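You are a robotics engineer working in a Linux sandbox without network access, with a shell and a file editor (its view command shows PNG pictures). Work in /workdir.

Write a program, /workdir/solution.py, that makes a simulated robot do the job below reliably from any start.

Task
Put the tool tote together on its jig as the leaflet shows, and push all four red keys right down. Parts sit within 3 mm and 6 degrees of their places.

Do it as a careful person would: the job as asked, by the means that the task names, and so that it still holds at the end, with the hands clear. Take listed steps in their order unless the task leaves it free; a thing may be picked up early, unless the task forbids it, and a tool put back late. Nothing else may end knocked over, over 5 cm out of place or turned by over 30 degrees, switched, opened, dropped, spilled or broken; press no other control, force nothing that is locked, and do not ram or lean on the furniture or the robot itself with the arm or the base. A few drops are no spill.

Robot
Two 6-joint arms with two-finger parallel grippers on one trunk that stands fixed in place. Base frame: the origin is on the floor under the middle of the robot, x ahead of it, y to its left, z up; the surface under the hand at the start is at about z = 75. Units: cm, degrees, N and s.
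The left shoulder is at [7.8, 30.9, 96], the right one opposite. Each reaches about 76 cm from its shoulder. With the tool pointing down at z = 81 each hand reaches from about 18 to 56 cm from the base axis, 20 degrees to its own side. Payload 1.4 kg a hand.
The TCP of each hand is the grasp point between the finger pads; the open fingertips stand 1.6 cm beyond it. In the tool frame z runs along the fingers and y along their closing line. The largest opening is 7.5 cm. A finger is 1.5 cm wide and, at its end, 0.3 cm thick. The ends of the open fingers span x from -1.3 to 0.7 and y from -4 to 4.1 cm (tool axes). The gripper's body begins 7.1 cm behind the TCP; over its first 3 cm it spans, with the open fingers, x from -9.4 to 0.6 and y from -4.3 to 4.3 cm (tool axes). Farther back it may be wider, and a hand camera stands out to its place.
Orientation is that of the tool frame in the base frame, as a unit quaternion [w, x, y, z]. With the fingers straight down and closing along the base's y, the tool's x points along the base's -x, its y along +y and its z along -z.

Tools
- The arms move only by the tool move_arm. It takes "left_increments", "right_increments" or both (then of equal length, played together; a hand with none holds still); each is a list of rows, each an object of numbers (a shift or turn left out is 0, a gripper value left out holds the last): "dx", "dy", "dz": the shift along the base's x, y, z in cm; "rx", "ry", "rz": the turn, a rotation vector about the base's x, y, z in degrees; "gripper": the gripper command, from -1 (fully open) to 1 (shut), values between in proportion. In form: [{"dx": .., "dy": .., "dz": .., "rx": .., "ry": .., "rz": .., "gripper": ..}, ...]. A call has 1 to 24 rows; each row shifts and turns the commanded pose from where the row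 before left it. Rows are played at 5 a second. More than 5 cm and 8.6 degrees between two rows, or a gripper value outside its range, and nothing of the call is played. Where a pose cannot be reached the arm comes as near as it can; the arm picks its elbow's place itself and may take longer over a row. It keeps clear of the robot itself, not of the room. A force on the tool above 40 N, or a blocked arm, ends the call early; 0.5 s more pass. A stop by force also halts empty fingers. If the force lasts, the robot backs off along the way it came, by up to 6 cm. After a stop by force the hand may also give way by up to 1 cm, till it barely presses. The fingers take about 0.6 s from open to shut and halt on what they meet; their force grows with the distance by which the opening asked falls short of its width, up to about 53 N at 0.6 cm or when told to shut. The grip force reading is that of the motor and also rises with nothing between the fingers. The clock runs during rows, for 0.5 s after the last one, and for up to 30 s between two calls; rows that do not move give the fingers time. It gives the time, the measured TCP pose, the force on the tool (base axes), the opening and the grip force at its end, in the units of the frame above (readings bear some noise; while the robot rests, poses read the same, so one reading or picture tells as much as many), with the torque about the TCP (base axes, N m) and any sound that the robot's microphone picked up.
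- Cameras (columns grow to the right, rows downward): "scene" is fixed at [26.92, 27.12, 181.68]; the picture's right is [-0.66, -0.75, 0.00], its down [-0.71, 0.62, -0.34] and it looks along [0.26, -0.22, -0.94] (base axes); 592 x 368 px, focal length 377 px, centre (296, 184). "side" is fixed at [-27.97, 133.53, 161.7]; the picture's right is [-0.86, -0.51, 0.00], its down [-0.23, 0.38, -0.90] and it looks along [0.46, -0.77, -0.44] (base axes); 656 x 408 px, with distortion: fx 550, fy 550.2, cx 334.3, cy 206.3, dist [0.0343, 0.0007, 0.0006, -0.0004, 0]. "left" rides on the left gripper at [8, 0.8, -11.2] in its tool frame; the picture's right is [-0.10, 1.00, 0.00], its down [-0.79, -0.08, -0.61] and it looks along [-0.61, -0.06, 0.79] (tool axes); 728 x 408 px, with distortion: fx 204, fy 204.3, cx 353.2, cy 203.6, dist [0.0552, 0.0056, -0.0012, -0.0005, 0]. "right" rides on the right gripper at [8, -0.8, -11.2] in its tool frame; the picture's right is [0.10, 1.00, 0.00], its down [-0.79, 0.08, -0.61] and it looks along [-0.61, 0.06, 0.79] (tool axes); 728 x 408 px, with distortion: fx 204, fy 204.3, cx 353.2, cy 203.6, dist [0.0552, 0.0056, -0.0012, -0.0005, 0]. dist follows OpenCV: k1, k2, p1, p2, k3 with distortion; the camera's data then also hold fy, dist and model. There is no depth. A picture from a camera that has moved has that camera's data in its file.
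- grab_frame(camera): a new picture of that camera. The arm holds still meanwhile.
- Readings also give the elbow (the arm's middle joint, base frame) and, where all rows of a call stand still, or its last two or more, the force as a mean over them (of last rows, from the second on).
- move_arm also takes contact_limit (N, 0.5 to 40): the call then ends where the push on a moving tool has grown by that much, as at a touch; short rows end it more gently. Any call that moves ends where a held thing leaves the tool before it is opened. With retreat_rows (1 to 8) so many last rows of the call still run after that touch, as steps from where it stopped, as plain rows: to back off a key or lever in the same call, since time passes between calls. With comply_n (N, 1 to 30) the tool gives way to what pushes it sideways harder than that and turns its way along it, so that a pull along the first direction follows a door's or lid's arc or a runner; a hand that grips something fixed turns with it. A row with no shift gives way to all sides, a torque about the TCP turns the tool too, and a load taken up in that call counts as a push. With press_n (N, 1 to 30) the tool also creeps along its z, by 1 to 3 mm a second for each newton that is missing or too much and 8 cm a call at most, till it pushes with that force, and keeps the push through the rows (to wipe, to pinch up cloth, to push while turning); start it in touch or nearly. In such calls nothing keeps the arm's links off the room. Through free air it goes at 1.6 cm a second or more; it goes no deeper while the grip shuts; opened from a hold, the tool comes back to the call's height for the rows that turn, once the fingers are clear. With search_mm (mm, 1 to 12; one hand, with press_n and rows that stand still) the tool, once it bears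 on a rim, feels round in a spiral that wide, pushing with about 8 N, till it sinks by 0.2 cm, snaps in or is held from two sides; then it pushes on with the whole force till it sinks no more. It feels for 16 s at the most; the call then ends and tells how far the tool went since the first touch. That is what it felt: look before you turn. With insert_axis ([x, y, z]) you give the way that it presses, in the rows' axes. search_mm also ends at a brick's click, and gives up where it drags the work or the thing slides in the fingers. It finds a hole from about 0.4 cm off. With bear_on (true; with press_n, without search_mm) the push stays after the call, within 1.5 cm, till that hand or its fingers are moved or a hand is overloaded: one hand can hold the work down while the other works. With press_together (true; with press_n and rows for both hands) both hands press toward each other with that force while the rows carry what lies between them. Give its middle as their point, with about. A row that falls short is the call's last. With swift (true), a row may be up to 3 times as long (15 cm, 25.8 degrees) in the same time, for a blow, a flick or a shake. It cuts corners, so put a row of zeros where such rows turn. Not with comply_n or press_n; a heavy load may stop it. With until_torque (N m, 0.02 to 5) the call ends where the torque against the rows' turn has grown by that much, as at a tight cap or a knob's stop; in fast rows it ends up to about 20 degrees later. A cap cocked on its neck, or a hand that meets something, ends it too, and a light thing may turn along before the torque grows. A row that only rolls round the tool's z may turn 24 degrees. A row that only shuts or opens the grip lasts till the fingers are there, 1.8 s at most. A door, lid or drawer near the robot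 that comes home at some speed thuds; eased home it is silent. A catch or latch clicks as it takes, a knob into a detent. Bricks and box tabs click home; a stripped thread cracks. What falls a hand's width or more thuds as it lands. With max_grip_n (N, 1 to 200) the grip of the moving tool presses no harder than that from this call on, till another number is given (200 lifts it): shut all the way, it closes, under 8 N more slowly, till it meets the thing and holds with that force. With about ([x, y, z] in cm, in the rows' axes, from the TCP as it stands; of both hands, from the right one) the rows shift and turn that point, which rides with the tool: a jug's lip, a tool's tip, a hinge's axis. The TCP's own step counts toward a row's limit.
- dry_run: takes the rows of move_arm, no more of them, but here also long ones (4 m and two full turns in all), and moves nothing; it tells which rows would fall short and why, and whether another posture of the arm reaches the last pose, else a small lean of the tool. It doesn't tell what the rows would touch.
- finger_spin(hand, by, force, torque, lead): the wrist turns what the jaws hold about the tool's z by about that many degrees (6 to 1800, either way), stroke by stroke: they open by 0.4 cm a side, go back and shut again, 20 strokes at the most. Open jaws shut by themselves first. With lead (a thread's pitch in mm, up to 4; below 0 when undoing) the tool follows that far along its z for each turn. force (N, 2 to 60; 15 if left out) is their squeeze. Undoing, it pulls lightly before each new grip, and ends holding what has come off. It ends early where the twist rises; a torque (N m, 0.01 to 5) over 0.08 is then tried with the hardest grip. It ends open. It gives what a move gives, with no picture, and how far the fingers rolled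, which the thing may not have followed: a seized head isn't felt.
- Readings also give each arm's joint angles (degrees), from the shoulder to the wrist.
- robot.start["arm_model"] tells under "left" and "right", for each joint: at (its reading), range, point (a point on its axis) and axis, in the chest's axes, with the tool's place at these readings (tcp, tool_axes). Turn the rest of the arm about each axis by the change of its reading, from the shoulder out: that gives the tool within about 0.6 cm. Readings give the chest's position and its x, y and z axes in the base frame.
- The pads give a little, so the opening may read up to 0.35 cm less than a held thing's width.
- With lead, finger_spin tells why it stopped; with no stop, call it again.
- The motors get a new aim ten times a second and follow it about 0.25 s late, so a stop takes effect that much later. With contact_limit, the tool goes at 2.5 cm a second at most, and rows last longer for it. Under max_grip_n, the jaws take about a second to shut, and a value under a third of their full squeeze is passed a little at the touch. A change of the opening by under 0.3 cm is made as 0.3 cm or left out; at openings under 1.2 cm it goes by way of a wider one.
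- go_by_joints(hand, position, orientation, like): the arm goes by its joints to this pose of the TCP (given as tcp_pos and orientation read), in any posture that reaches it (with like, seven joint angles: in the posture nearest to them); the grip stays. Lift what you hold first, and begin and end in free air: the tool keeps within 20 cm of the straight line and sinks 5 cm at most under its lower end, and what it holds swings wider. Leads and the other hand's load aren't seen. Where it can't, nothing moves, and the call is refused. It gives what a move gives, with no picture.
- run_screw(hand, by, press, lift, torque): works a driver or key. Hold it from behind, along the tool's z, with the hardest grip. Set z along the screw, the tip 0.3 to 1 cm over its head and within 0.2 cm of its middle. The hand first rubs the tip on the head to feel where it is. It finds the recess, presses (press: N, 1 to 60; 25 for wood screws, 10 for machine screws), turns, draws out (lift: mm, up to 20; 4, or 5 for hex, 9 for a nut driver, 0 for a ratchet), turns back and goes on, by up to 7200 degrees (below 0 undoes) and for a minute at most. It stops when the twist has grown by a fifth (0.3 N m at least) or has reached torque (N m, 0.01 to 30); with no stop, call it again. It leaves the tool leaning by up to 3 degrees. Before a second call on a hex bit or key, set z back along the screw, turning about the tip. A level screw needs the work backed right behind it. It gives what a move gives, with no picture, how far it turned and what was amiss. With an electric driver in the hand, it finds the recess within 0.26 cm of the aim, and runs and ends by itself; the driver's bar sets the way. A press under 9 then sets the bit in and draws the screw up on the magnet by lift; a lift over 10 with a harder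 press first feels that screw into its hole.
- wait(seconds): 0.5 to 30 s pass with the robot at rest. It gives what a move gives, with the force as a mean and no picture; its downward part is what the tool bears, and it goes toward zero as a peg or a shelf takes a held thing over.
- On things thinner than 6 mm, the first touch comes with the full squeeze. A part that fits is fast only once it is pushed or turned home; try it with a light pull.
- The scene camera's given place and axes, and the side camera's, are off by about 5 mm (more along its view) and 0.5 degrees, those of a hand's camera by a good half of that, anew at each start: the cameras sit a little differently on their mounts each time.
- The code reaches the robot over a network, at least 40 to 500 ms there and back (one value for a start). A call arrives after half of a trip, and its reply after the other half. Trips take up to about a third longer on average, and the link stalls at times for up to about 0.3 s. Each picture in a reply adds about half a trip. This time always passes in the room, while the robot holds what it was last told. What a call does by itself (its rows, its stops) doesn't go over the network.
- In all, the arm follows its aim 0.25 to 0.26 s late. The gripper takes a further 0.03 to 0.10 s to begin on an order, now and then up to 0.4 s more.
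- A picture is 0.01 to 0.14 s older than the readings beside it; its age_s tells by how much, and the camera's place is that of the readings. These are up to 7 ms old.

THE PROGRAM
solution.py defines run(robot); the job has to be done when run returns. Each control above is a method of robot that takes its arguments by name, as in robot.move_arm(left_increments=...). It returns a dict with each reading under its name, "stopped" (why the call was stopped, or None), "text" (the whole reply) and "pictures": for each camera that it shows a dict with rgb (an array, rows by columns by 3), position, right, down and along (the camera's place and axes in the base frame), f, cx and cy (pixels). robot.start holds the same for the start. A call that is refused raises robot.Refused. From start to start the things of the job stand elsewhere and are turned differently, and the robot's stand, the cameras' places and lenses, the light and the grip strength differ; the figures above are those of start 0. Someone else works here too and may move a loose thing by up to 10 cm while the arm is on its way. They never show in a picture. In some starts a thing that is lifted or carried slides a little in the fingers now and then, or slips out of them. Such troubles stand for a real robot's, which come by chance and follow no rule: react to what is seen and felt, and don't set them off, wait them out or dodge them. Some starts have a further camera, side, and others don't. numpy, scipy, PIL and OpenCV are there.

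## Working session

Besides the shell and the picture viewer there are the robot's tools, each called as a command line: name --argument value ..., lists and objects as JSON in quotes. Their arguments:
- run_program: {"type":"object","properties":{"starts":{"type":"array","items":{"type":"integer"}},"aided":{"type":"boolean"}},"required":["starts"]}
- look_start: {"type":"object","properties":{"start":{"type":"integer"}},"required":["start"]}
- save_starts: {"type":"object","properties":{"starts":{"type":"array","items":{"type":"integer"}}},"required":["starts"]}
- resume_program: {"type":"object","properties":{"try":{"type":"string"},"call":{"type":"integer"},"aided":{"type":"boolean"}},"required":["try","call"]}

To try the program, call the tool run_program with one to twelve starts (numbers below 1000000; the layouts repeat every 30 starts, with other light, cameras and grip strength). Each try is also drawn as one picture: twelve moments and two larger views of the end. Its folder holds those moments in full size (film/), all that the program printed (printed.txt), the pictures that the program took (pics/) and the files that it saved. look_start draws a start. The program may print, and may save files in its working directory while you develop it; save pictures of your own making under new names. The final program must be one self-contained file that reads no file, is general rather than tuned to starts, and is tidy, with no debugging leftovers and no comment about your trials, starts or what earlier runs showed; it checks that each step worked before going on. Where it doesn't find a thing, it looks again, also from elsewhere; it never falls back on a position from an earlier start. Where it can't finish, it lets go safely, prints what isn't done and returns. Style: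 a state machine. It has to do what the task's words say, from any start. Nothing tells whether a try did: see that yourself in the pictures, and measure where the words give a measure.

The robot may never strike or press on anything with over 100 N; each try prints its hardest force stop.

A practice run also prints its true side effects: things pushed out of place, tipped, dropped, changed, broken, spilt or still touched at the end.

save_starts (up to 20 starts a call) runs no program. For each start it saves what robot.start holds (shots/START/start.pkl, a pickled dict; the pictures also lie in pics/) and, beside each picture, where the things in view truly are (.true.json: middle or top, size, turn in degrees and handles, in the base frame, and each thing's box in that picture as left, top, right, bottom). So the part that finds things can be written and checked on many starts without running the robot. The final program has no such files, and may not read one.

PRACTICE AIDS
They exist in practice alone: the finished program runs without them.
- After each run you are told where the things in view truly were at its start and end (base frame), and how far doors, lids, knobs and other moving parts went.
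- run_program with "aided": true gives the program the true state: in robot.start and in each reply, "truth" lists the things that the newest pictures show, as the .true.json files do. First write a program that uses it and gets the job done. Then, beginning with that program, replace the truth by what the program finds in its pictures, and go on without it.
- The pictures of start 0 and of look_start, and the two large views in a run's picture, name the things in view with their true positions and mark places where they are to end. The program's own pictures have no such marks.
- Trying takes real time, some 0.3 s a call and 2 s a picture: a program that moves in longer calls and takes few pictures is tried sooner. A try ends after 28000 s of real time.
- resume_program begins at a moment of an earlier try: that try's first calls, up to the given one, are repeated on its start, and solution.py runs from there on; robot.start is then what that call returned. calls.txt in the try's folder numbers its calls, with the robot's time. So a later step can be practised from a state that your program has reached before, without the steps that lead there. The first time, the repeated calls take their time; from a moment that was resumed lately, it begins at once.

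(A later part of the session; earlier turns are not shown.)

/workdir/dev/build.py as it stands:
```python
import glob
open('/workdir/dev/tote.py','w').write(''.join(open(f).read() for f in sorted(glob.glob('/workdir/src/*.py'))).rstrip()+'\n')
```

```bash
cd /workdir && ./r.sh - - && wc -l src/*.py && cat r.sh && ls runs | tail -5
```

```text
   202 src/10_geometry.py
   122 src/20_shapes.py
   163 src/30_view.py
   251 src/40_arm.py
   174 src/45_leaflet.py
   284 src/50_world.py
   145 src/55_finder.py
   276 src/60_plan.py
   259 src/70_skills.py
   398 src/80_job.py
  2274 total
#!/bin/bash
# r.sh RUN CALL 'stop expression'  -> writes the dev stub
cd /workdir; python dev/build.py
R=None; [ "$1" != "-" ] && R="('$1',$2)"
cat > solution.py <<F
import os; os.environ['OMP_NUM_THREADS']='1'; os.environ['OPENBLAS_NUM_THREADS']='1'
import sys; sys.path.insert(0,'/workdir/dev')
from dbg import *
def run(robot):
    drive(robot,$R,lambda j,s:${3:-False})
F
python -c "
import sys; sys.path.insert(0,'dev')
import dbg"
044_start20
044_start24
044_start25
044_start29
045_start14
```

```bash
cd /workdir && cat src/80_job.py
```

```text
# ---------------------------------------------------------------- the job

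# Setbacks that are borne for one part.
PATIENCE = 10
SEARCH_SPOTS = np.array([(-5, 28), (-15, 28), (-13, 14), (-3, 41), (-15, 42), (8, 41), (7, 25), (0, 17), (-14, 0),
                         (0, 0), (10, 8), (10, -10), (-12, -16), (2, -20), (-12, -34), (4, -36)])


def kit():
    """The bottom, the parts that stand in the jig's holders, and the loose ones."""
    end, side, divider, key = end_shape(), side_shape(), divider_shape(), key_shape()
    return [Body("bottom", bottom_shape(), SAME),
            Body("end", end, shift(5, 22.2, 0)), Body("end", end, shift(5, -22.2, 0) @ HALF_TURN),
            Body("side", side, shift(0, -30, 0)), Body("side", side, shift(0, -36, 0) @ HALF_TURN),
            Body("divider", divider, shift(5, 29, 0)), Body("divider", divider, shift(5, 34.5, 0)),
            Body("handle", handle_shape()), *(Body("key", key) for _ in range(4))]


class Job:
    """The state machine: each state is a method that returns the next one."""

    def __init__(self, robot):
        self.robot = robot
        self.world = World([Body(name, shape, shift(*place, 0)) for name, shape, place in jig_shapes()], kit())
        first = 6 * len(self.world.parts)
        left, right = Arm(robot, "left", SAME, first), Arm(robot, "right", SAME, first + len(Arm.DOUBT))
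        self.world.arms, left.other, right.other = [left, right], right, left
        self.hands = Handling(self.world)
        self.planner = self.hands.planner
        self.slots = leaflet()
        self.slot = self.slots[0]
        self.slot.part, self.world.parts[0].slot = self.world.parts[0], self.slot
        self.place, self.inspected, self.views = None, None, []

    @property
    def arm(self):
        return self.world.arms[self.slot.sign < 0]

    @property
    def carrier(self):
        return next((arm for arm in self.world.arms if arm.held), None)

    def nearest_arm(self, spot):
        return self.world.arms[int(spot[1] < -5)]

    def step(self, state):
        try:
            return state()
        except Exception as trouble:
            print(f"{self.slot.label}, {state.__name__}: {trouble}")
            self.slot.setbacks += 1
            if state == self.finish:
                return None
            if state == self.give_up:
                return self.finish
            if self.slot.setbacks > PATIENCE:
                return self.give_up
            return state if state in (self.find_jig, self.survey) else self.recover

    # -------- finding things

    def find_jig(self):
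        for arm in self.world.arms:
            arm.sweep(np.linspace(arm.angles, arm.parked(), 5))
        cameras = [name for name in ("scene", "side") if name in self.robot.start["pictures"]]
        camera = cameras[self.slot.setbacks % len(cameras)]
        base, match = self.world.find_jig(View(self.robot.grab_frame(camera=camera)["pictures"][camera]))
        if match < 0.3:
            raise Setback("the jig is not to be seen")
        for arm in self.world.arms:
            arm.base = base
            arm.refresh()
        for part in self.world.parts[:7]:
            self.world.loosen([part], spread((0.15, 0.06, 0.01), (0.3, 0.1, 0.4)))
        return self.survey

    def survey(self):
        """Looks the board over, which also tells how each arm differs from its readings."""
        left, right = self.world.arms
        for arm, place, heading, lean in ((right, (-9, -26, 19), 0, 10), (right, (-9, -12, 18), 20, 15),
                                          (left, (-9, 15, 19), -15, 12), (left, (-9, 35, 19), 0, 10)):
            self.hands.go(arm, tool_at(place, heading, lean))
            self.world.look(arm, fingers=True)
        self.hands.observe(left)
        for place, heading, lean in (((-4, 26, 19), -50, 14), ((-7, 19, 18), 0, 10)):
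            self.hands.go(left, tool_at(place, heading, lean))
            self.hands.observe(left)
        return self.next_slot

    def next_slot(self):
        empty = [slot for slot in self.slots if slot.part is None]
        if not empty:
            return self.check_tote
        self.slot = empty[0]
        return self.fetch if all(part.known for part in self.world.parts) else self.search

    def search(self):
        """Looks for lost parts all over the board, beginning where they were last."""
        last = next(part for part in self.world.parts if not part.known).pose[:2, 3]
        toward = (Z, Z - 0.4 * X, Z + 0.4 * Y, Z - 0.4 * Y)[self.slot.setbacks % 4]
        for spot in sorted(SEARCH_SPOTS, key=lambda spot: np.linalg.norm(spot - last) * last.any()):
            spots = np.array([(*spot, 1)]) + 4 * np.array([X, Y, -X, -Y, 0 * Z])
            self.hands.look_at(self.nearest_arm(spot), spots, toward, 22)
            if all(part.known for part in self.world.parts):
                break
        return self.fetch

    # -------- fetching a part

    def holds_for(self, slot):
        arm = self.world.arms[slot.sign < 0]
        return [hold for hold in slot.holds
                if self.planner.merit(arm, shift(slot.offsets) @ slot.nominal @ hold, 0.0, self.world.parts) > 0] or slot.holds

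    def fetch(self):
        slot, arm = self.slot, self.arm
        parts = [part for part in self.world.parts if part.name == slot.kind and part.known and not part.slot]
        if not parts:
            raise Setback(f"no {slot.kind} is to be seen")
        if any(map(slot.has_taken, parts)):
            return self.regrip
        obstacles = self.planner.obstacles(slot, parts[0].shape)
        if obstacles:
            later = next(other for other in self.slots if other.kind == obstacles[0].name and other.part is None)
            plans = [self.planner.relay(obstacles[0], self.world.arms[later.sign < 0], self.holds_for(later))]
        else:
            plans = self.planner.plan(parts, arm, self.holds_for(slot))
        if not any(plans):
            part = (obstacles or parts)[slot.setbacks % len(obstacles or parts)]
            self.hands.inspect(self.nearest_arm(part.pose[:3, 3]), part)
            raise Setback(f"no way to take the {(obstacles or parts)[0].name}")
        grasp, self.place = max(plans, key=lambda plan: plan[0].merit + 0.3 * (plan[0].part is self.inspected))
        if grasp.part is not self.inspected and (slot.setbacks or grasp.part.name in ("key", "handle")):
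            self.hands.inspect(grasp.arm, grasp.part)
            self.inspected = grasp.part
            return self.fetch
        self.inspected = None
        self.hands.take(grasp)
        self.hands.lift(grasp.arm)
        return self.carry_over if self.place is None else self.relay

    def relay(self):
        arm = self.carrier
        part = self.hands.set_down(arm, self.place)
        self.planner.withdraw(arm)
        self.slot.relays += 1
        self.hands.inspect(self.arm, part)
        self.inspected = part
        if self.slot.relays > PATIENCE:
            raise Setback("the part keeps lying badly")
        return self.fetch

    def shift_hold(self):
        """Stands a panel on the board, and moves the loosened fingers along it to a proper hold."""
        arm = self.carrier
        part = self.hands.set_down(arm, self.place)
        grasp = next(iter(self.planner.grasps(arm, part, self.holds_for(self.slot))), None)
        if grasp is None:
            raise Setback(f"no way to take the {part.name} again")
        self.world.relabel(part, grasp.turn)
        self.hands.seize(arm, part, grasp.hold)
        self.hands.lift(arm)
        self.place = None
        return self.carry_over

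    def regrip(self):
        """Takes hold again of a part that is partly in."""
        slot = self.slot
        part = next(part for part in self.world.parts if part.name == slot.kind and not part.slot and slot.has_taken(part))
        holds = self.holds_for(slot)
        if slot.kind == "handle":
            holds = [hold for hold in HANDLE_END_HOLDS if self.planner.merit(self.arm, slot.goal @ hold, 3.0, [part]) > 0.5]
        grasp = next((grasp for grasp in self.planner.grasps(self.arm, part, holds) if np.allclose(grasp.turn, SAME)), None)
        if grasp is None:
            raise Setback(f"no way to take the {part.name} again")
        self.hands.take(grasp)
        self.place = None
        return self.fitting()

    def carry_over(self):
        self.hands.go(self.arm, self.slot.way[0] @ inverse(self.arm.held.local))
        return self.fitting()

    # -------- fitting it

    def fitting(self):
        by_its_end = self.slot.kind == "handle" and inverse(self.arm.held.local)[0, 3] > 11
        return self.push_handle if by_its_end else getattr(self, "fit_" + self.slot.kind)

    def post_observer(self, spots, toward, distance, way=None):
        tools = (self.slot.way if way is None else way) @ inverse(self.arm.held.local)
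        self.hands.post_observer(self.arm, tools, spots, toward, distance)
        self.hands.watch(self.arm)

    def line_up(self, offset, shifts, turns, spot):
        """Brings the part to the mouth of its slot, unless it is in already."""
        if not self.slot.has_taken(self.arm.held):
            self.hands.bring(self.arm, shift(offset) @ self.slot.goal, shifts, turns, spot)

    def drive(self, depths, spot, stride, wiggle, aside=(0, 0, 0)):
        """Slides the part in, and checks at each depth short of its place that it has got there."""
        hands, arm, slot = self.hands, self.arm, self.slot
        for depth in depths:
            for attempt in range(2):
                most = 3 + slot.has_taken(arm.held) * min(3 * attempt + slot.setbacks, 6)
                hands.insert(arm, slot, aside, spot, depth, stride, most, wiggle)
                hands.watch(arm)
                if slot.astray(arm.held) > 1:
                    raise Setback(f"the {slot.kind} has missed the way in")
                if hands.offset(arm, slot.goal, spot)[:3] @ slot.inward < depth + 0.15:
                    break
            else:
                raise Setback(f"the {slot.kind} does not go in")

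    def fit_end(self):
        s, mortise = self.slot.sign, (0, 0, 3.1)
        self.post_observer([(x, 15.2 * s, z) for x in (-4, 0, 4) for z in (4, 9)], (-0.4, -s, 0.7), 20)
        self.line_up((0, 5.6 * s, 0.4), 0.15, 1, mortise)
        self.line_up((0, 5.3 * s, 0.06), (0.08, 0.15, 0.06), 0.7, mortise)
        self.drive((FITS["end"].entry, 2.0, 0.05), mortise, 0.7, sway(0.2 * X, 0.15 * Z), 0.05 * Z)
        return self.release

    def fit_key(self):
        s, level, tip, wiggle = self.slot.sign, self.slot.nominal[2, 3], (0, 0, -2.6), sway(0.15 * X, 0.15 * Y)
        self.post_observer([(-0.6, y * s, level + z) for y in (11.7, 12.7) for z in (0.7, 2, 3.4)], (-1, 0.25 * s, 0.5), 17)
        self.line_up((0, 0.15 * s, 3.2), (0.1, 0.1, 0.15), 1.2, tip)
        self.drive([FITS["key"].entry], tip, 0.7, wiggle)
        self.hands.insert(self.arm, self.slot, 0 * Z, tip, 0.1, 0.7, 4, wiggle)
        self.hands.watch(self.arm)
        return self.release

    def fit_side(self):
        """The side is lowered askew into the open top of one groove, and pushed against that groove's floor.

        That leaves room to swing it into the other one."""
        hands, arm, slot, middle = self.hands, self.arm, self.slot, (0, 0, 0)
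        s, wiggle = np.sign(slot.nominal[0, 3]), sway(0.1 * X, 0.15 * Y)
        self.post_observer([(5 * s, y, z) for y in (-10, 9.9) for z in (12.5, 15)], (-1, 0.15, 0.7), 20)
        for y in -s * np.array([0.25, 0.35, 0.18, 0.45]):
            stands_out = max(-s * hands.offset(arm, slot.goal, (x, 0, 0))[0] for x in (-10, 10))
            if slot.has_taken(arm.held) and (stands_out < 0.3 or slot.short_by(arm.held) < 6):
                break
            askew = shift(0.75 * s, 0, 0) @ slot.goal @ spin("z", -3.2 * DEG)
            hands.bring(arm, shift(0, -y, 8.7) @ askew, (0.12, 0.1, 0.25), 0.6)
            way = [arm.held.pose, shift(0, -y, 7.15) @ askew, shift(0, y, 7.1) @ askew,
                   shift(-0.2 * s, y, 7.1) @ slot.goal, shift(-0.2 * s, y / 2, 6.5) @ slot.goal]
            for start, end in zip(way, way[1:]):
                hands.stroke(arm, start, end, middle, 0 * Z)
        self.drive([5.9], middle, 0.6, wiggle, -0.15 * s * X)
        self.drive((3, 0.12), middle, 0.8, wiggle)
        return self.release

    def fit_divider(self):
        y, middle = self.slot.nominal[1, 3], (0, 0, 0)
        self.post_observer([(x, y, z) for x in (-4.6, 4.6) for z in (9, 11)], (-1, -0.3, 1), 18)
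        self.line_up((0, 0, 5.4), (0.08, 0.05, 0.15), 0.5, middle)
        self.drive((FITS["divider"].entry, 0.1), middle, 0.6, sway(0.1 * X, 0.2 * Y))
        return self.release

    def fit_handle(self):
        """Feeds the handle through the left end, as far as a hold at its middle allows."""
        tip, wiggle = (-15, 0, 0), sway(0.2 * X, 0.2 * Z)
        self.post_observer([(x, y, HANDLE_Z + z) for x, z in ((-1.2, 0), (0, 0.9)) for y in (12, 14, 17)], (-1, 0.3, 0.5), 20)
        self.line_up((0, 27, 0), (0.1, 0.2, 0.1), 0.7, tip)
        self.drive([FITS["handle"].entry], tip, 0.7, wiggle)
        self.drive((18, 13.2 - inverse(self.arm.held.local @ inverse(CONTACT))[0, 3]), tip, 1.5, wiggle)
        self.hands.let_go(self.arm)
        self.hands.review(self.arm)
        return self.regrip

    def push_handle(self):
        tip, wiggle = (-15, 0, 0), rock((0, END_Y, HANDLE_Z), 0.9 * DEG * X, 0.9 * DEG * Z)
        self.post_observer([(x, y, HANDLE_Z + z) for x, z in ((-1.2, 0), (0, 0.9)) for y in (-9.9, -8, -5)],
                           (-1, 0.3, 0.7), 18, shift(np.outer((12, 0), Y)) @ self.slot.goal)
        if self.slot.short_by(self.arm.held) > 3.7:
            self.drive([5.9], tip, 1.5, wiggle)
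            self.hands.bring(self.arm, shift(0, 5.6, 0) @ self.slot.goal, (0.12, 0.3, 0.12), 1.5, tip)
        self.drive((3.5, 0.35), tip, 0.7, wiggle)
        self.hands.bring(self.arm, self.slot.goal, (0.4, 0.08, 0.4), 2)
        return self.release

    def release(self):
        slot, part = self.slot, self.arm.held
        rest = shift(-max(slot.short_by(part) - 0.1, 0) * slot.inward) @ slot.goal
        self.hands.let_go(self.arm)
        self.world.assume(part, rest, FITS[slot.kind].slack, shift(rest[:3, 3]))
        part.slot, slot.part = slot, part
        self.views = self.hands.review(self.arm)
        return self.seat_key if part.name == "key" else self.check_fit

    def seat_key(self):
        """Pushes the key right down with the shut fingertips."""
        hands, arm, key, s = self.hands, self.arm, self.slot.part, self.slot.sign
        if not self.slot.has_taken(key):
            return self.check_fit
        corner, top = np.array([-0.4, 0, 1.5]), carry(key.pose, np.array([(0, 0, 2.6)]))[0]
        tools = [tool_at(top + (0, (1.15 * np.cos(lean * DEG) - 0.6) * s, 0), -90 * s, lean, 180) @ shift(-corner)
                 for lean in (8, 15, 22, 30, 40)]
        tool = max(tools, key=lambda tool: min(arm.room(arm.angles_for(shift(0, 0, 1.5) @ tool)), 2))
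        arm.grip(0)
        hands.go(arm, shift(0, 0.3 * s, 2.2) @ tool)
        hands.observe(arm)
        arm.settle(shift(0, 0, 0.5) @ tool, 0.08, 1, corner)
        hands.observe(arm)
        hands.press(arm, tool, corner, -Z, min(12 + 6 * self.slot.setbacks, 30) * np.array([0, 0.2, 0.4, 0.7, 1, 1, 1, 0.6, 0.3, 0]))
        self.world.loosen([key], spread((0.02, 0.02, 0.3), 0.5))
        self.views += hands.review(arm)
        return self.check_fit

    # -------- checking and making good

    def check_fit(self):
        """The part that was let go must show in its place; if it does not, it is looked at from closer by."""
        slot, part = self.slot, self.slot.part
        for toward in (Z - X, Z - X + slot.sign * Y, None):
            if slot.is_met() and any(view.shares.get(part, 0) > 0.42 - 0.03 * slot.setbacks for view in self.views):
                part.guide = None
                return self.next_slot
            if toward is not None:
                self.world.loosen([part], spread(0.15, 1))
                self.views = [self.hands.look_at(self.arm, top_of(part), toward, 14 + 0.3 * np.ptp(top_of(part), axis=0).max())]
        slot.part = part.slot = None
        raise Setback(f"the {slot.label} is not in its place")

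    def check_tote(self):
        for part in self.world.parts:
            self.world.loosen([part], spread(0.05, 0.5))
        for arm in self.world.arms:
            spots = np.array(list(itertools.product((-5, 5), np.array([0, 13]) * arm.sign, (6, 15))))
            self.hands.look_at(arm, spots, Z - X + arm.sign * Y, 24)
        raised = [slot for slot in self.slots if slot.kind == "key" and not slot.is_met() and slot.setbacks < 2]
        if not raised:
            return self.finish
        self.slot = raised[0]
        self.slot.part.slot = self.slot.part = None
        raise Setback("it has come up")

    def recover(self):
        """Goes on from what the hands hold and the cameras show."""
        hands, slot, arm = self.hands, self.slot, self.carrier
        if arm is None or hands.has_lost(arm):
            for arm in self.world.arms:
                if carry(arm.pose, hand_points(arm.opening))[:, 2].min() < 16:
                    hands.review(arm)
            if slot.part is None or not slot.hosts:
                return self.next_slot
            return self.seat_key if slot.kind == "key" and slot.setbacks < 4 else self.check_fit
        arm.ease_off()
        if hands.observer is None and not slot.has_taken(arm.held):
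            hands.post_observer(arm, arm.pose[None], top_of(arm.held), broadside(arm.held, arm.other), 22)
        hands.watch(arm)
        if self.place is None and slot.has_taken(arm.held):
            return self.fitting()
        if self.place is None and slot.setbacks % 4 < 3 and self.holds_well(arm):
            return self.fitting() if slot.is_near(arm.held) else self.carry_over
        if slot.is_near(arm.held):
            hands.move(arm, shift(min(slot.short_by(arm.held) - FITS[slot.kind].entry - 2, 0) * slot.inward) @ arm.held.pose)
        self.place = self.resting_place(arm)
        return self.relay if KINDS[arm.held.name].lifts else self.shift_hold

    def holds_well(self, arm):
        """Whether the part still sits in the fingers about as it was taken."""
        pads = inverse(arm.held.local) @ CONTACT
        return any(np.abs(apart(pads, hold @ CONTACT) / spread(1.8, 15)).max() < 1 for hold in self.slot.holds)

    def resting_place(self, arm):
        part, planner = arm.held, self.planner
        handy = planner.handy_places(part, self.arm, self.holds_for(self.slot)) if part.name == self.slot.kind else []
        goals = (planner.setting_down(arm, part, inverse(part.local), place, (0, 48, -48)[:3 if KINDS[part.name].lifts else 1])
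                 for place in itertools.chain(handy, planner.free_places(part, arm.sign)))
        goal = next((goal for goal in goals if goal is not None), None)
        if goal is None:
            raise Setback(f"no place to put the {part.name} down")
        return goal

    def give_up(self):
        arm = self.carrier
        if arm and not self.hands.has_lost(arm) and not self.slot.has_taken(arm.held):
            self.hands.set_down(arm, self.resting_place(arm))
        return self.finish

    def finish(self):
        if self.carrier:
            self.hands.let_go(self.carrier)
        undone = [slot.label for slot in self.slots[1:] if slot.part is None or not slot.is_met()]
        print("Not done: " + ", ".join(undone) if undone else "The tote is together, with all four keys down.")
        for arm in 2 * self.world.arms:
            with contextlib.suppress(Setback):
                self.hands.park(arm)
        return None


def run(robot):
    job = Job(robot)
    state = job.find_jig
    while state:
        state = job.step(state)
```

run_program --starts '[15]' --aided true

```text
start 15: the program ran to its end; ended at 1196 s after 840 calls; force stops 0; side effects: none; picture: runs/046_start15/film.png
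truly, at the start (base frame, cm): tote end middle [56.5, -34.2, 83.4], turned -90.0 degrees; tote handle middle [43.0, 32.5, 76.9], turned 155.0 degrees; tote end middle [56.5, 10.2, 83.4], turned 90.0 degrees; tenon key middle [48.4, 22.2, 76.8], turned 166.0 degrees; tote side middle [51.5, -42.0, 78.6], turned 0.0 degrees; tenon key middle [37.7, 18.3, 76.8], turned 69.0 degrees; tote side middle [51.5, -48.0, 78.6], turned 180.0 degrees; tenon key middle [33.1, 16.4, 76.8], turned 6.0 degrees; tote divider middle [56.5, 17.0, 78.5], turned 0.0 degrees; tenon key middle [34.2, 2.1, 76.8], turned -35.0 degrees; tote divider middle [56.5, 22.5, 78.5], turned 0.0 degrees; tote bottom middle [51.5, -12.0, 78.7], turned -90.0 degrees; tool tote jig board middle [49.0, -12.0, 77.2], turned -90.0 degrees
truly, at the end (base frame, cm): tote end middle [51.5, -22.8, 83.4], turned -90.0 degrees; tote handle middle [51.5, -12.1, 88.3], turned 90.0 degrees; tote end middle [51.5, -1.3, 83.4], turned 90.0 degrees; tenon key middle [51.5, -24.3, 79.7], turned 90.0 degrees; tote side middle [46.5, -12.0, 82.4], turned 90.0 degrees; tenon key middle [51.4, -24.2, 88.9], turned 90.0 degrees; tote side middle [56.5, -12.1, 82.4], turned -90.0 degrees; tenon key middle [51.6, 0.1, 88.9], turned -90.0 degrees; tote divider middle [51.5, -15.6, 82.3], turned 0.0 degrees; tenon key middle [51.5, 0.1, 79.7], turned -90.0 degrees; tote divider middle [51.5, -8.6, 82.3], turned 0.0 degrees
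right divider, fit_divider: the divider does not go in
The tote is together, with all four keys down.
```

```bash
cd /workdir && cat src/70_skills.py && cat dev/ctx.sh
```

```text
# ---------------------------------------------------------------- looking, taking and putting down

SEIZED = spread((0.05, 0.04, 0.05), (0.5, 0.5, 0.7))
SLIP = spread((0.06, 0.01, 0.06), (0.2, 0.8, 0.3))
NUDGED = spread((0.25, 0.25, 0.03), (0.7, 0.7, 4))
JOSTLED = spread((0.02, 0.02, 0.005), (0.15, 0.05, 0.1))


def top_of(part):
    """Points spread over the upper half of a part."""
    spots = carry(part.pose, np.array(list(itertools.product(*np.linspace(part.shape.low, part.shape.high, 3).T))))
    return spots[spots[:, 2] > spots[:, 2].mean() + 0.2]


def upright_at(part):
    return shift(centre_of(part)[:3, 3])


def broadside(part, arm):
    """The way from a part to where an arm's camera would see one of its gripped faces, from the front and above."""
    face = part.holder.pose[:3, 1]
    return face * np.sign(face @ (arm.pose - part.pose)[:3, 3]) + 0.6 * (Z - X)


def sway(*shifts):
    """Two small shifts to wiggle a part by."""
    return np.c_[np.array(shifts), np.zeros((2, 3))]


def rock(pivot, *turns):
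    """Two small turns about a point to wiggle a part by."""
    return np.c_[np.cross(pivot, turns), np.array(turns)]


class Handling:
    """Single actions of the hands, each checked by the cameras."""

    def __init__(self, world):
        self.world, self.planner, self.observer = world, Planner(world), None

    def park(self, arm):
        if np.abs(arm.angles - arm.parked()).max() > 5 * DEG:
            self.planner.travel(arm, arm.place(arm.parked()))

    def go(self, arm, goal, opening=None):
        """Travels with one arm, once the other is out of the way."""
        self.observer = None
        with contextlib.suppress(Setback):
            self.park(arm.other)
        self.planner.travel(arm, goal, opening)

    def post_observer(self, arm, tools, spots, toward, distance):
        """Brings the idle hand to where its camera sees the other one at work."""
        observer = arm.other
        tool = self.planner.vantage(observer, np.array(spots, float), np.array(toward), distance, tools)
        self.observer = None
        for _ in range(2):
            if tool is not None and self.observer is None:
                with contextlib.suppress(Setback):
                    self.planner.travel(observer, tool, OPEN)
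                    self.observer = observer

    def find(self, arm, view, part, near=None):
        """Looks for a part in a picture, and keeps the pose whose silhouette and edges agree best."""
        world, part.known, part.guide = self.world, False, None
        before, outcomes = world.save(), []
        for place, merit in Finder(world, arm, view, part).candidates(near):
            world.assume(part, place, np.minimum(unrest(place, part.shape), spread(0.4, 10)), place)
            world.absorb(arm, view)
            if view.shares.get(part, merit - 0.2) > 0.35:
                outcomes.append((merit + 0.7 * view.shares.get(part, 0), world.save(), view.shares))
            world.restore(before)
        if outcomes:
            _, best, view.shares = max(outcomes, key=lambda outcome: outcome[0])
            world.restore(best)
        view.pose = arm.camera
        return part.known

    def observe(self, arm, fingers=False):
        """Looks, forgets loose parts that are gone from their places, and finds lost ones."""
        view = self.world.look(arm, fingers)
        if view.fit < POOR_FIT:
            return view
        for part in self.world.parts[1:]:
            if part.known and not part.holder and part.guide and view.shares.get(part, 1) < 0.6:
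                self.world.recapture(arm, view, part, spread(0.08 + 0.2 * np.abs(part.guide.inward), 2),
                                     upright_at(part), part.guide.seats(part))
            if part.known and not part.holder and not part.slot and np.linalg.norm(part.pose[:3, 3] - view.pose[:3, 3]) < 35:
                part.known = not self.world.is_gone(arm, view, part)
        for kind in KINDS:
            lost = [part for part in self.world.parts if part.name == kind and not part.known]
            while lost and self.find(arm, view, lost[0]):
                lost.pop(0)
        return view

    def look_at(self, arm, spots, toward, distance):
        tool = self.planner.vantage(arm, spots, toward, distance)
        if tool is not None:
            self.go(arm, tool, OPEN)
        return self.observe(arm)

    def review(self, arm):
        """Draws an empty hand back, and looks at what it has left behind."""
        with contextlib.suppress(Setback):
            self.planner.withdraw(arm)
        return [self.observe(eye) for eye in (arm, self.observer) if eye]

    def inspect(self, arm, part):
        """Looks closely at a loose part from above and works out anew how it lies, until all of it is in view."""
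        face = part.pose[:3, 1] * (1, 1, 0) * (not KINDS[part.name].lifts)
        for aside in (0 * Z, -0.4 * X, 0.4 * Y):
            middle, spots = centre_of(part)[:3, 3], top_of(part)
            toward = Z + aside + face * np.sign(face @ (arm.base[:3, 3] + 30 * arm.sign * Y - middle))
            tool = self.planner.vantage(arm, spots, toward, 15 + 0.25 * np.ptp(spots, axis=0).max())
            if tool is None:
                continue
            self.go(arm, tool, OPEN)
            part.known = False
            view = self.world.look(arm)
            if not self.find(arm, view, part, middle):
                part.known = True
                if self.world.is_gone(arm, view, part):
                    part.known = False
                    raise Setback(f"the {part.name} is no longer where it was")
            elif self.planner.shown(arm, top_of(part), arm.pose[None], 6).all() and view.shares.get(part, 0) > 0.6:
                return

    def confirm(self, arm, part):
        """Makes sure that a part still is where the hand is going."""
        before = part.pose
        self.world.loosen([part], 0.1 * NUDGED, upright_at(part))
        view = self.observe(arm)
        if not part.known or np.abs(apart(part.pose, before) / spread(1.0, 20)).max() > 1:
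            raise Setback(f"the {part.name} is no longer where it was")
        return view

    def take(self, grasp):
        _, arm, part, turn, hold, opening = grasp
        self.world.relabel(part, turn)
        self.planner.failed.append(part.pose @ hold)
        self.go(arm, backed_off(part.pose @ hold, self.planner.approach(part, hold)), opening)
        self.confirm(arm, part)
        arm.settle(backed_off(part.pose @ hold, self.planner.approach(part, hold)), 0.2, 1.5, tries=2)
        self.seize(arm, part, hold)
        self.planner.failed.pop()

    def seize(self, arm, part, hold):
        """Moves the open fingers straight to a hold and shuts them."""
        arm.slide(part.pose @ hold, 0.8)
        if np.linalg.norm(arm.miss(part.pose @ hold)[:3]) > 0.6:
            raise Setback(f"something keeps the fingers from the {part.name}")
        self.confirm(arm, part)
        arm.settle(part.pose @ hold, 0.1, 1.0, CONTACT[:3, 3], 3)
        opening = arm.opening
        arm.grip(0)
        if abs(arm.opening - gripped_width(part, hold) + 0.1) > 0.3:
            part.known = arm.opening > 0.3
            arm.grip(opening)
            self.world.loosen([part], NUDGED, upright_at(part))
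            raise Setback(f"the fingers did not close on the {part.name}")
        self.world.assume(part, arm.pose @ inverse(squared(inverse(part.pose) @ arm.pose)), SEIZED, arm.pose @ CONTACT, arm)
        arm.held, arm.width = part, arm.opening

    def lift(self, arm):
        arm.held.last_rest, arm.held.guide = arm.held.pose, None
        arm.slide(shift(0, 0, 2.2) @ arm.pose, 0.6)
        self.watch(arm)

    def has_lost(self, arm):
        """Whether the part has slipped out of the fingers; unless a slot keeps it, it counts as lost near the hand."""
        part = arm.held
        if part and arm.opening < arm.width - 0.5:
            self.world.assume(part, part.pose, spread(0.2, 2))
            arm.held, part.known = None, part.guide is not None and part.guide.has_taken(part)
        return part is not arm.held

    def watch(self, arm):
        """Measures how the part sits in the fingers."""
        part, before = arm.held, arm.held.local
        if self.has_lost(arm):
            raise Setback(f"the {part.name} slipped out of the fingers")
        for fitted in self.world.parts:
            if fitted.slot:
                self.world.loosen([fitted], JOSTLED)
        self.world.loosen([part], SLIP * (1 if self.observer else 0.3), arm.pose @ CONTACT)
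        eye = self.observer or arm
        view = self.observe(eye)
        share = view.shares.get(part, 1)
        if share < (0.65 if self.observer or part.name == "key" else 0.3 * (part.name == "end")):
            found = Finder(self.world, eye, view, part).candidates(centre_of(part)[:3, 3]) if share < 0.4 else []
            self.world.recapture(eye, view, part, slid(part), arm.pose @ CONTACT, [place for place, _ in found])
        if self.observer:
            self.observe(arm)
        if np.abs(apart(inverse(part.local) @ CONTACT, inverse(before) @ CONTACT) / spread(1.5, 15)).max() > 1:
            raise Setback(f"the {part.name} has slid in the fingers")

    def offset(self, arm, goal, spot=(0, 0, 0)):
        """What is left to go for a spot of the held part: shift and turn."""
        return apart(goal @ shift(spot), arm.held.pose @ shift(spot))

    def move(self, arm, goal, pace=0.8, touching=False):
        arm.slide(goal @ inverse(arm.held.local), pace, touching)

    def bring(self, arm, goal, shifts, turns=0.7, spot=(0, 0, 0)):
        """Brings the held part to a pose in free air, until the pictures show it there."""
        for _ in range(3):
            local = arm.held.local
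            arm.settle(goal @ inverse(local), shifts, turns, carry(local, np.array([spot]))[0])
            self.watch(arm)
            if (np.abs(self.offset(arm, goal, spot)) < 1.3 * spread(shifts, turns)).all():
                return True
        return False

    def stroke(self, arm, start, end, spot, force, wiggle=None):
        """Moves the held part from one pose to another, while in touch, and wiggles a spot of it if asked."""
        count = 12 if wiggle is not None else rows_for([start, end], 0.25) + 1
        frames = between(start, end, np.minimum(np.arange(1, count + 1) / (count - 1), 1))
        if wiggle is not None:
            phase = np.arange(1, count + 1) / count * 2 * np.pi
            steps = np.outer(np.sin(2 * phase), wiggle[0]) + np.outer(np.sin(3 * phase), wiggle[1])
            frames = twist(steps) @ frames
        path = arm.angles_for(frames @ inverse(arm.held.local))
        arm.follow(path, True, lead=arm.give(path, force, carry(arm.held.local, np.array([spot]))[0]))

    def insert(self, arm, slot, aside, spot, depth, stride, most, wiggle):
        """Slides the held part into a slot until a spot of it is within a depth of its place, or it sticks or strays.

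        Where it sticks, the push grows up to the most and the part is wiggled.
        """
        goal, way, arm.held.guide = shift(aside) @ slot.goal, slot.inward, slot
        force, left = 0.0, self.offset(arm, goal, spot)[:3] @ way
        while left > depth and force <= most and slot.astray(arm.held) < 1.3:
            step = min(left - depth + 0.15, stride)
            self.stroke(arm, shift(-left * way) @ goal, shift((step - left) * way) @ goal, spot, force * way,
                        wiggle * min(0.8 + 0.2 * force, 1.6) if force else None)
            before, left = left, self.offset(arm, goal, spot)[:3] @ way
            force = max(force - 1.0, 0) if before - left > 0.4 * step else force + 1.0

    def let_go(self, arm, slack=1.2):
        part = arm.held
        arm.grip(arm.width + slack)
        self.world.assume(part, part.pose, spread(0.15, 2), upright_at(part))
        arm.held = None

    def set_down(self, arm, place):
        part, arm.held.guide = arm.held, None
        self.go(arm, shift(0, 0, 1.5) @ place @ inverse(part.local))
        self.watch(arm)
        self.bring(arm, shift(0, 0, 0.6) @ place, 0.25, 2)
        self.move(arm, shift(0, 0, -0.05) @ place, touching=True)
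        self.let_go(arm, 0.8)
        return part

    def press(self, arm, tool, spot, direction, forces):
        """Pushes with the shut fingertips, from a pose in touch, with one force after the other."""
        angles = arm.angles_for(tool)
        leads = np.array([arm.give(angles, force * direction, spot) for force in forces])
        arm.follow(np.tile(angles, (len(forces), 1)), True, lead=leads)
#!/bin/bash
# ctx.sh RUN pattern before after
grep -v "look \|slide . *to\| dry " /workdir/runs/$1/log.txt | grep -B${3:-8} -A${4:-3} "$2" | cut -c1-${5:-210}
```

```bash
cd /workdir && dev/ctx.sh 046_start15 "does not go in" 30 20 | cut -c1-230
```

```text
[413] == check_fit near side t=602 (0.00 0.02 -0.10 | 0.1 0.7 0.3) true(-5.0 -0.1 6.3 y90 t0) est-true(0.03 0.11 -0.10)
[413] == next_slot near side t=602 (0.00 0.02 -0.10 | 0.1 0.7 0.3) true(-5.0 -0.1 6.3 y90 t0) est-true(0.03 0.11 -0.10)
[413] == fetch right divider t=602
[416]  travel r (-27.72 -38.19 26.88) miss (0.14 -0.20 0.08 | -0.1 -0.4 -0.0) room 6
[419]  travel l (1.14 29.01 7.47) miss (0.03 0.26 -0.02 | -0.4 0.1 -0.0) room 49
[420]  confirm divider (5.02 29.01 -0.00) true(5.0 29.0 2.4 y0 t0) est-true(0.01 0.01 -0.00)
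[423]  confirm divider (5.02 29.00 -0.00) true(5.0 29.0 2.4 y0 t0) est-true(0.02 0.01 -0.00)
[427]  grip l 0 -> 0.7
[427]  took left divider merit -0.00 open 3.0 []
[429]  watch divider at (5.04 32.54 -1.70 | -0.4 -0.2 -0.2) inhand (0.01 -0.02 -0.05 | 0.4 -0.1 0.1) true(5.0 29.0 4.5 y0 t1) est-true(0.06 0.03 0.00)
[429] == carry_over right divider t=627
[433]  travel l (-2.66 -3.50 14.48) miss (-0.20 -0.06 -0.25 | 0.1 0.1 -0.2) room 7
[433] == fit_divider right divider t=637
[436]  travel r (-12.12 -17.39 17.14) miss (0.05 -0.02 -0.22 | -0.3 0.2 0.1) room 5
[436]  observer (-16.84 -14.25 29.78)
[438]  watch divider at (0.03 0.07 6.27 | 0.6 0.1 -0.3) inhand (0.00 -0.02 -0.09 | 0.1 0.0 0.5) true(0.1 -3.5 12.4 y0 t0) est-true(-0.04 -0.01 0.07)
[442]  watch divider at (0.00 0.09 5.33 | 0.3 -0.4 -0.2) inhand (0.01 -0.02 -0.12 | 0.1 -0.2 0.7) true(0.1 -3.5 11.4 y0 t1) est-true(-0.10 0.03 0.13)
[446]  watch divider at (-0.15 -0.03 5.44 | -0.1 0.1 -0.4) inhand (0.04 -0.03 -0.10 | 0.1 -0.2 0.8) true(0.0 -3.6 11.6 y0 t1) est-true(-0.13 0.03 0.04)
[453]  watch divider at (0.14 -0.05 5.63 | -0.2 -0.3 -0.3) inhand (0.02 -0.03 -0.10 | 0.1 -0.5 1.0) true(0.2 -3.6 11.8 y0 t1) est-true(-0.07 0.01 0.03)
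[454]  stroke f [-0. -0. -0.]  to (0.00 0.00 5.03 |  at (0.11 -0.05 5.09 | -0.3 -0.3 0.0) F [ 1. -2. -1.]
[455]  stroke f [-0. -0. -0.]  to (0.00 0.00 4.49 |  at (0.37 -0.27 4.96 | -1.0 -1.0 0.2) F [ 1. -2.  1.]
[456]  stroke f [-0. -0. -1.] W to (0.00 0.00 4.36 |  at (0.28 -0.15 4.88 | -0.2 -0.8 0.3) F [ 2. -4.  2.]
[457]  stroke f [-0. -0. -2.] W to (0.00 0.00 4.28 |  at (0.25 -0.16 4.79 | -0.5 -0.9 0.1) F [ 1. -3.  3.]
[458]  stroke f [-0. -0. -3.] W to (0.00 0.00 4.19 |  at (0.26 -0.18 4.77 | -0.4 -1.0 0.0) F [  6. -10.   3.]
[460]  watch divider at (0.24 -0.19 4.97 | -0.5 -1.3 0.1) inhand (0.05 -0.03 -0.10 | 0.1 -0.6 1.0) true(0.3 -3.7 11.1 y1 t2) est-true(-0.09 -0.01 0.07)
[461]  stroke f [-0. -0. -0.]  to (0.00 0.00 4.37 |  at (0.43 -0.10 5.07 | -0.7 -1.6 0.8) F [-0. -0.  1.]
[462]  stroke f [-0. -0. -1.] W to (0.00 0.00 4.47 |  at (0.30 -0.07 5.10 | -0.5 -0.9 0.4) F [ 3. -6.  2.]
[463]  stroke f [-0. -0. -2.] W to (0.00 0.00 4.50 |  at (0.24 0.00 4.92 | -0.2 -0.9 0.4) F [-5.  8.  0.]
[464]  stroke f [-0. -0. -3.] W to (0.00 0.00 4.32 |  at (0.20 -0.04 4.86 | 0.0 -1.0 0.5) F [-6.  7.  2.]
[466]  watch divider at (0.21 -0.07 4.98 | -0.1 -1.2 0.5) inhand (0.05 -0.03 -0.11 | 0.1 -0.7 1.0) true(0.3 -3.6 11.1 y1 t1) est-true(-0.12 -0.00 0.08)
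[466] ## right divider, fit_divider: the divider does not go in
[466] == recover right divider t=675
[469]  watch divider at (0.31 -0.09 4.98 | 0.0 -1.7 0.7) inhand (0.04 -0.04 -0.09 | 0.1 -0.9 1.1) true(0.4 -3.6 11.1 y1 t1) est-true(-0.14 -0.02 0.08)
[469] == fit_divider right divider t=677
[472]  travel r (-10.73 -18.54 17.03) miss (0.01 -0.03 0.14 | 0.1 -0.3 -0.1) room 27
[472]  observer (-19.96 -14.36 26.03)
[474]  watch divider at (0.39 -0.07 4.98 | -0.1 -1.6 0.9) inhand (0.01 -0.04 -0.03 | -0.1 -0.9 0.9) true(0.4 -3.6 11.1 y1 t2) est-true(-0.06 -0.01 0.08)
[480]  recapture right divider False 0.63 0
[481]  watch divider at (0.06 0.11 5.01 | 0.1 0.1 0.0) inhand (-0.03 -0.04 -0.01 | -0.2 -0.9 0.8) true(0.1 -3.5 11.1 y0 t1) est-true(-0.03 0.07 0.11)
[485]  watch divider at (0.01 -0.02 5.23 | -0.3 -0.1 0.0) inhand (-0.01 -0.04 0.00 | -0.3 -1.1 0.8) true(0.0 -3.6 11.4 y0 t1) est-true(0.00 0.06 0.03)
[486]  stroke f [-0. -0. -0.]  to (0.00 0.00 4.63 |  at (0.12 0.01 4.89 | 0.0 -0.1 0.3) F [ 2. -2.  1.]
[487]  stroke f [-0. -0. -0.]  to (0.00 0.00 4.29 |  at (0.13 0.02 4.81 | -0.1 -0.4 0.1) F [ 2. -2.  2.]
[488]  stroke f [-0. -0. -1.] W to (0.00 0.00 4.21 |  at (-0.12 0.16 3.57 | 0.5 0.7 -0.3) F [-3.  4. -2.]
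[490]  watch divider at (-0.07 0.12 3.68 | 0.4 0.8 -0.3) inhand (-0.03 -0.04 0.02 | -0.3 -0.8 0.8) true(-0.1 -3.5 9.8 y0 t1) est-true(0.06 0.08 0.08)
[491]  stroke f [-0. -0. -0.]  to (0.00 0.00 3.08 |  at (0.06 -0.04 3.17 | -0.1 -0.2 -0.1) F [-0.  0.  1.]
[492]  stroke f [-0. -0. -0.]  to (0.00 0.00 2.57 |  at (-0.01 -0.01 2.69 | -0.1 0.0 -0.0) F [-0.  0.  0.]
[493]  stroke f [-0. -0. -0.]  to (0.00 0.00 2.09 |  at (0.03 -0.01 2.19 | 0.0 0.2 0.1) F [ 0. -1.  0.]
[494]  stroke f [-0. -0. -0.]  to (0.00 0.00 1.59 |  at (0.03 0.00 1.61 | 0.0 0.0 0.1) F [ 0. -2. -1.]
[495]  stroke f [-0. -0. -0.]  to (0.00 0.00 1.01 |  at (-0.03 -0.02 1.01 | -0.1 -0.1 0.0) F [ 1. -1.  0.]
[496]  stroke f [-0. -0. -0.]  to (0.00 0.00 0.41 |  at (0.01 -0.03 0.63 | -0.2 -0.2 -0.1) F [-1.  1. -0.]
[497]  stroke f [-0. -0. -0.]  to (0.00 0.00 0.03 |  at (-0.01 -0.06 0.16 | -0.2 -0.1 -0.1) F [0. 0. 0.]
```

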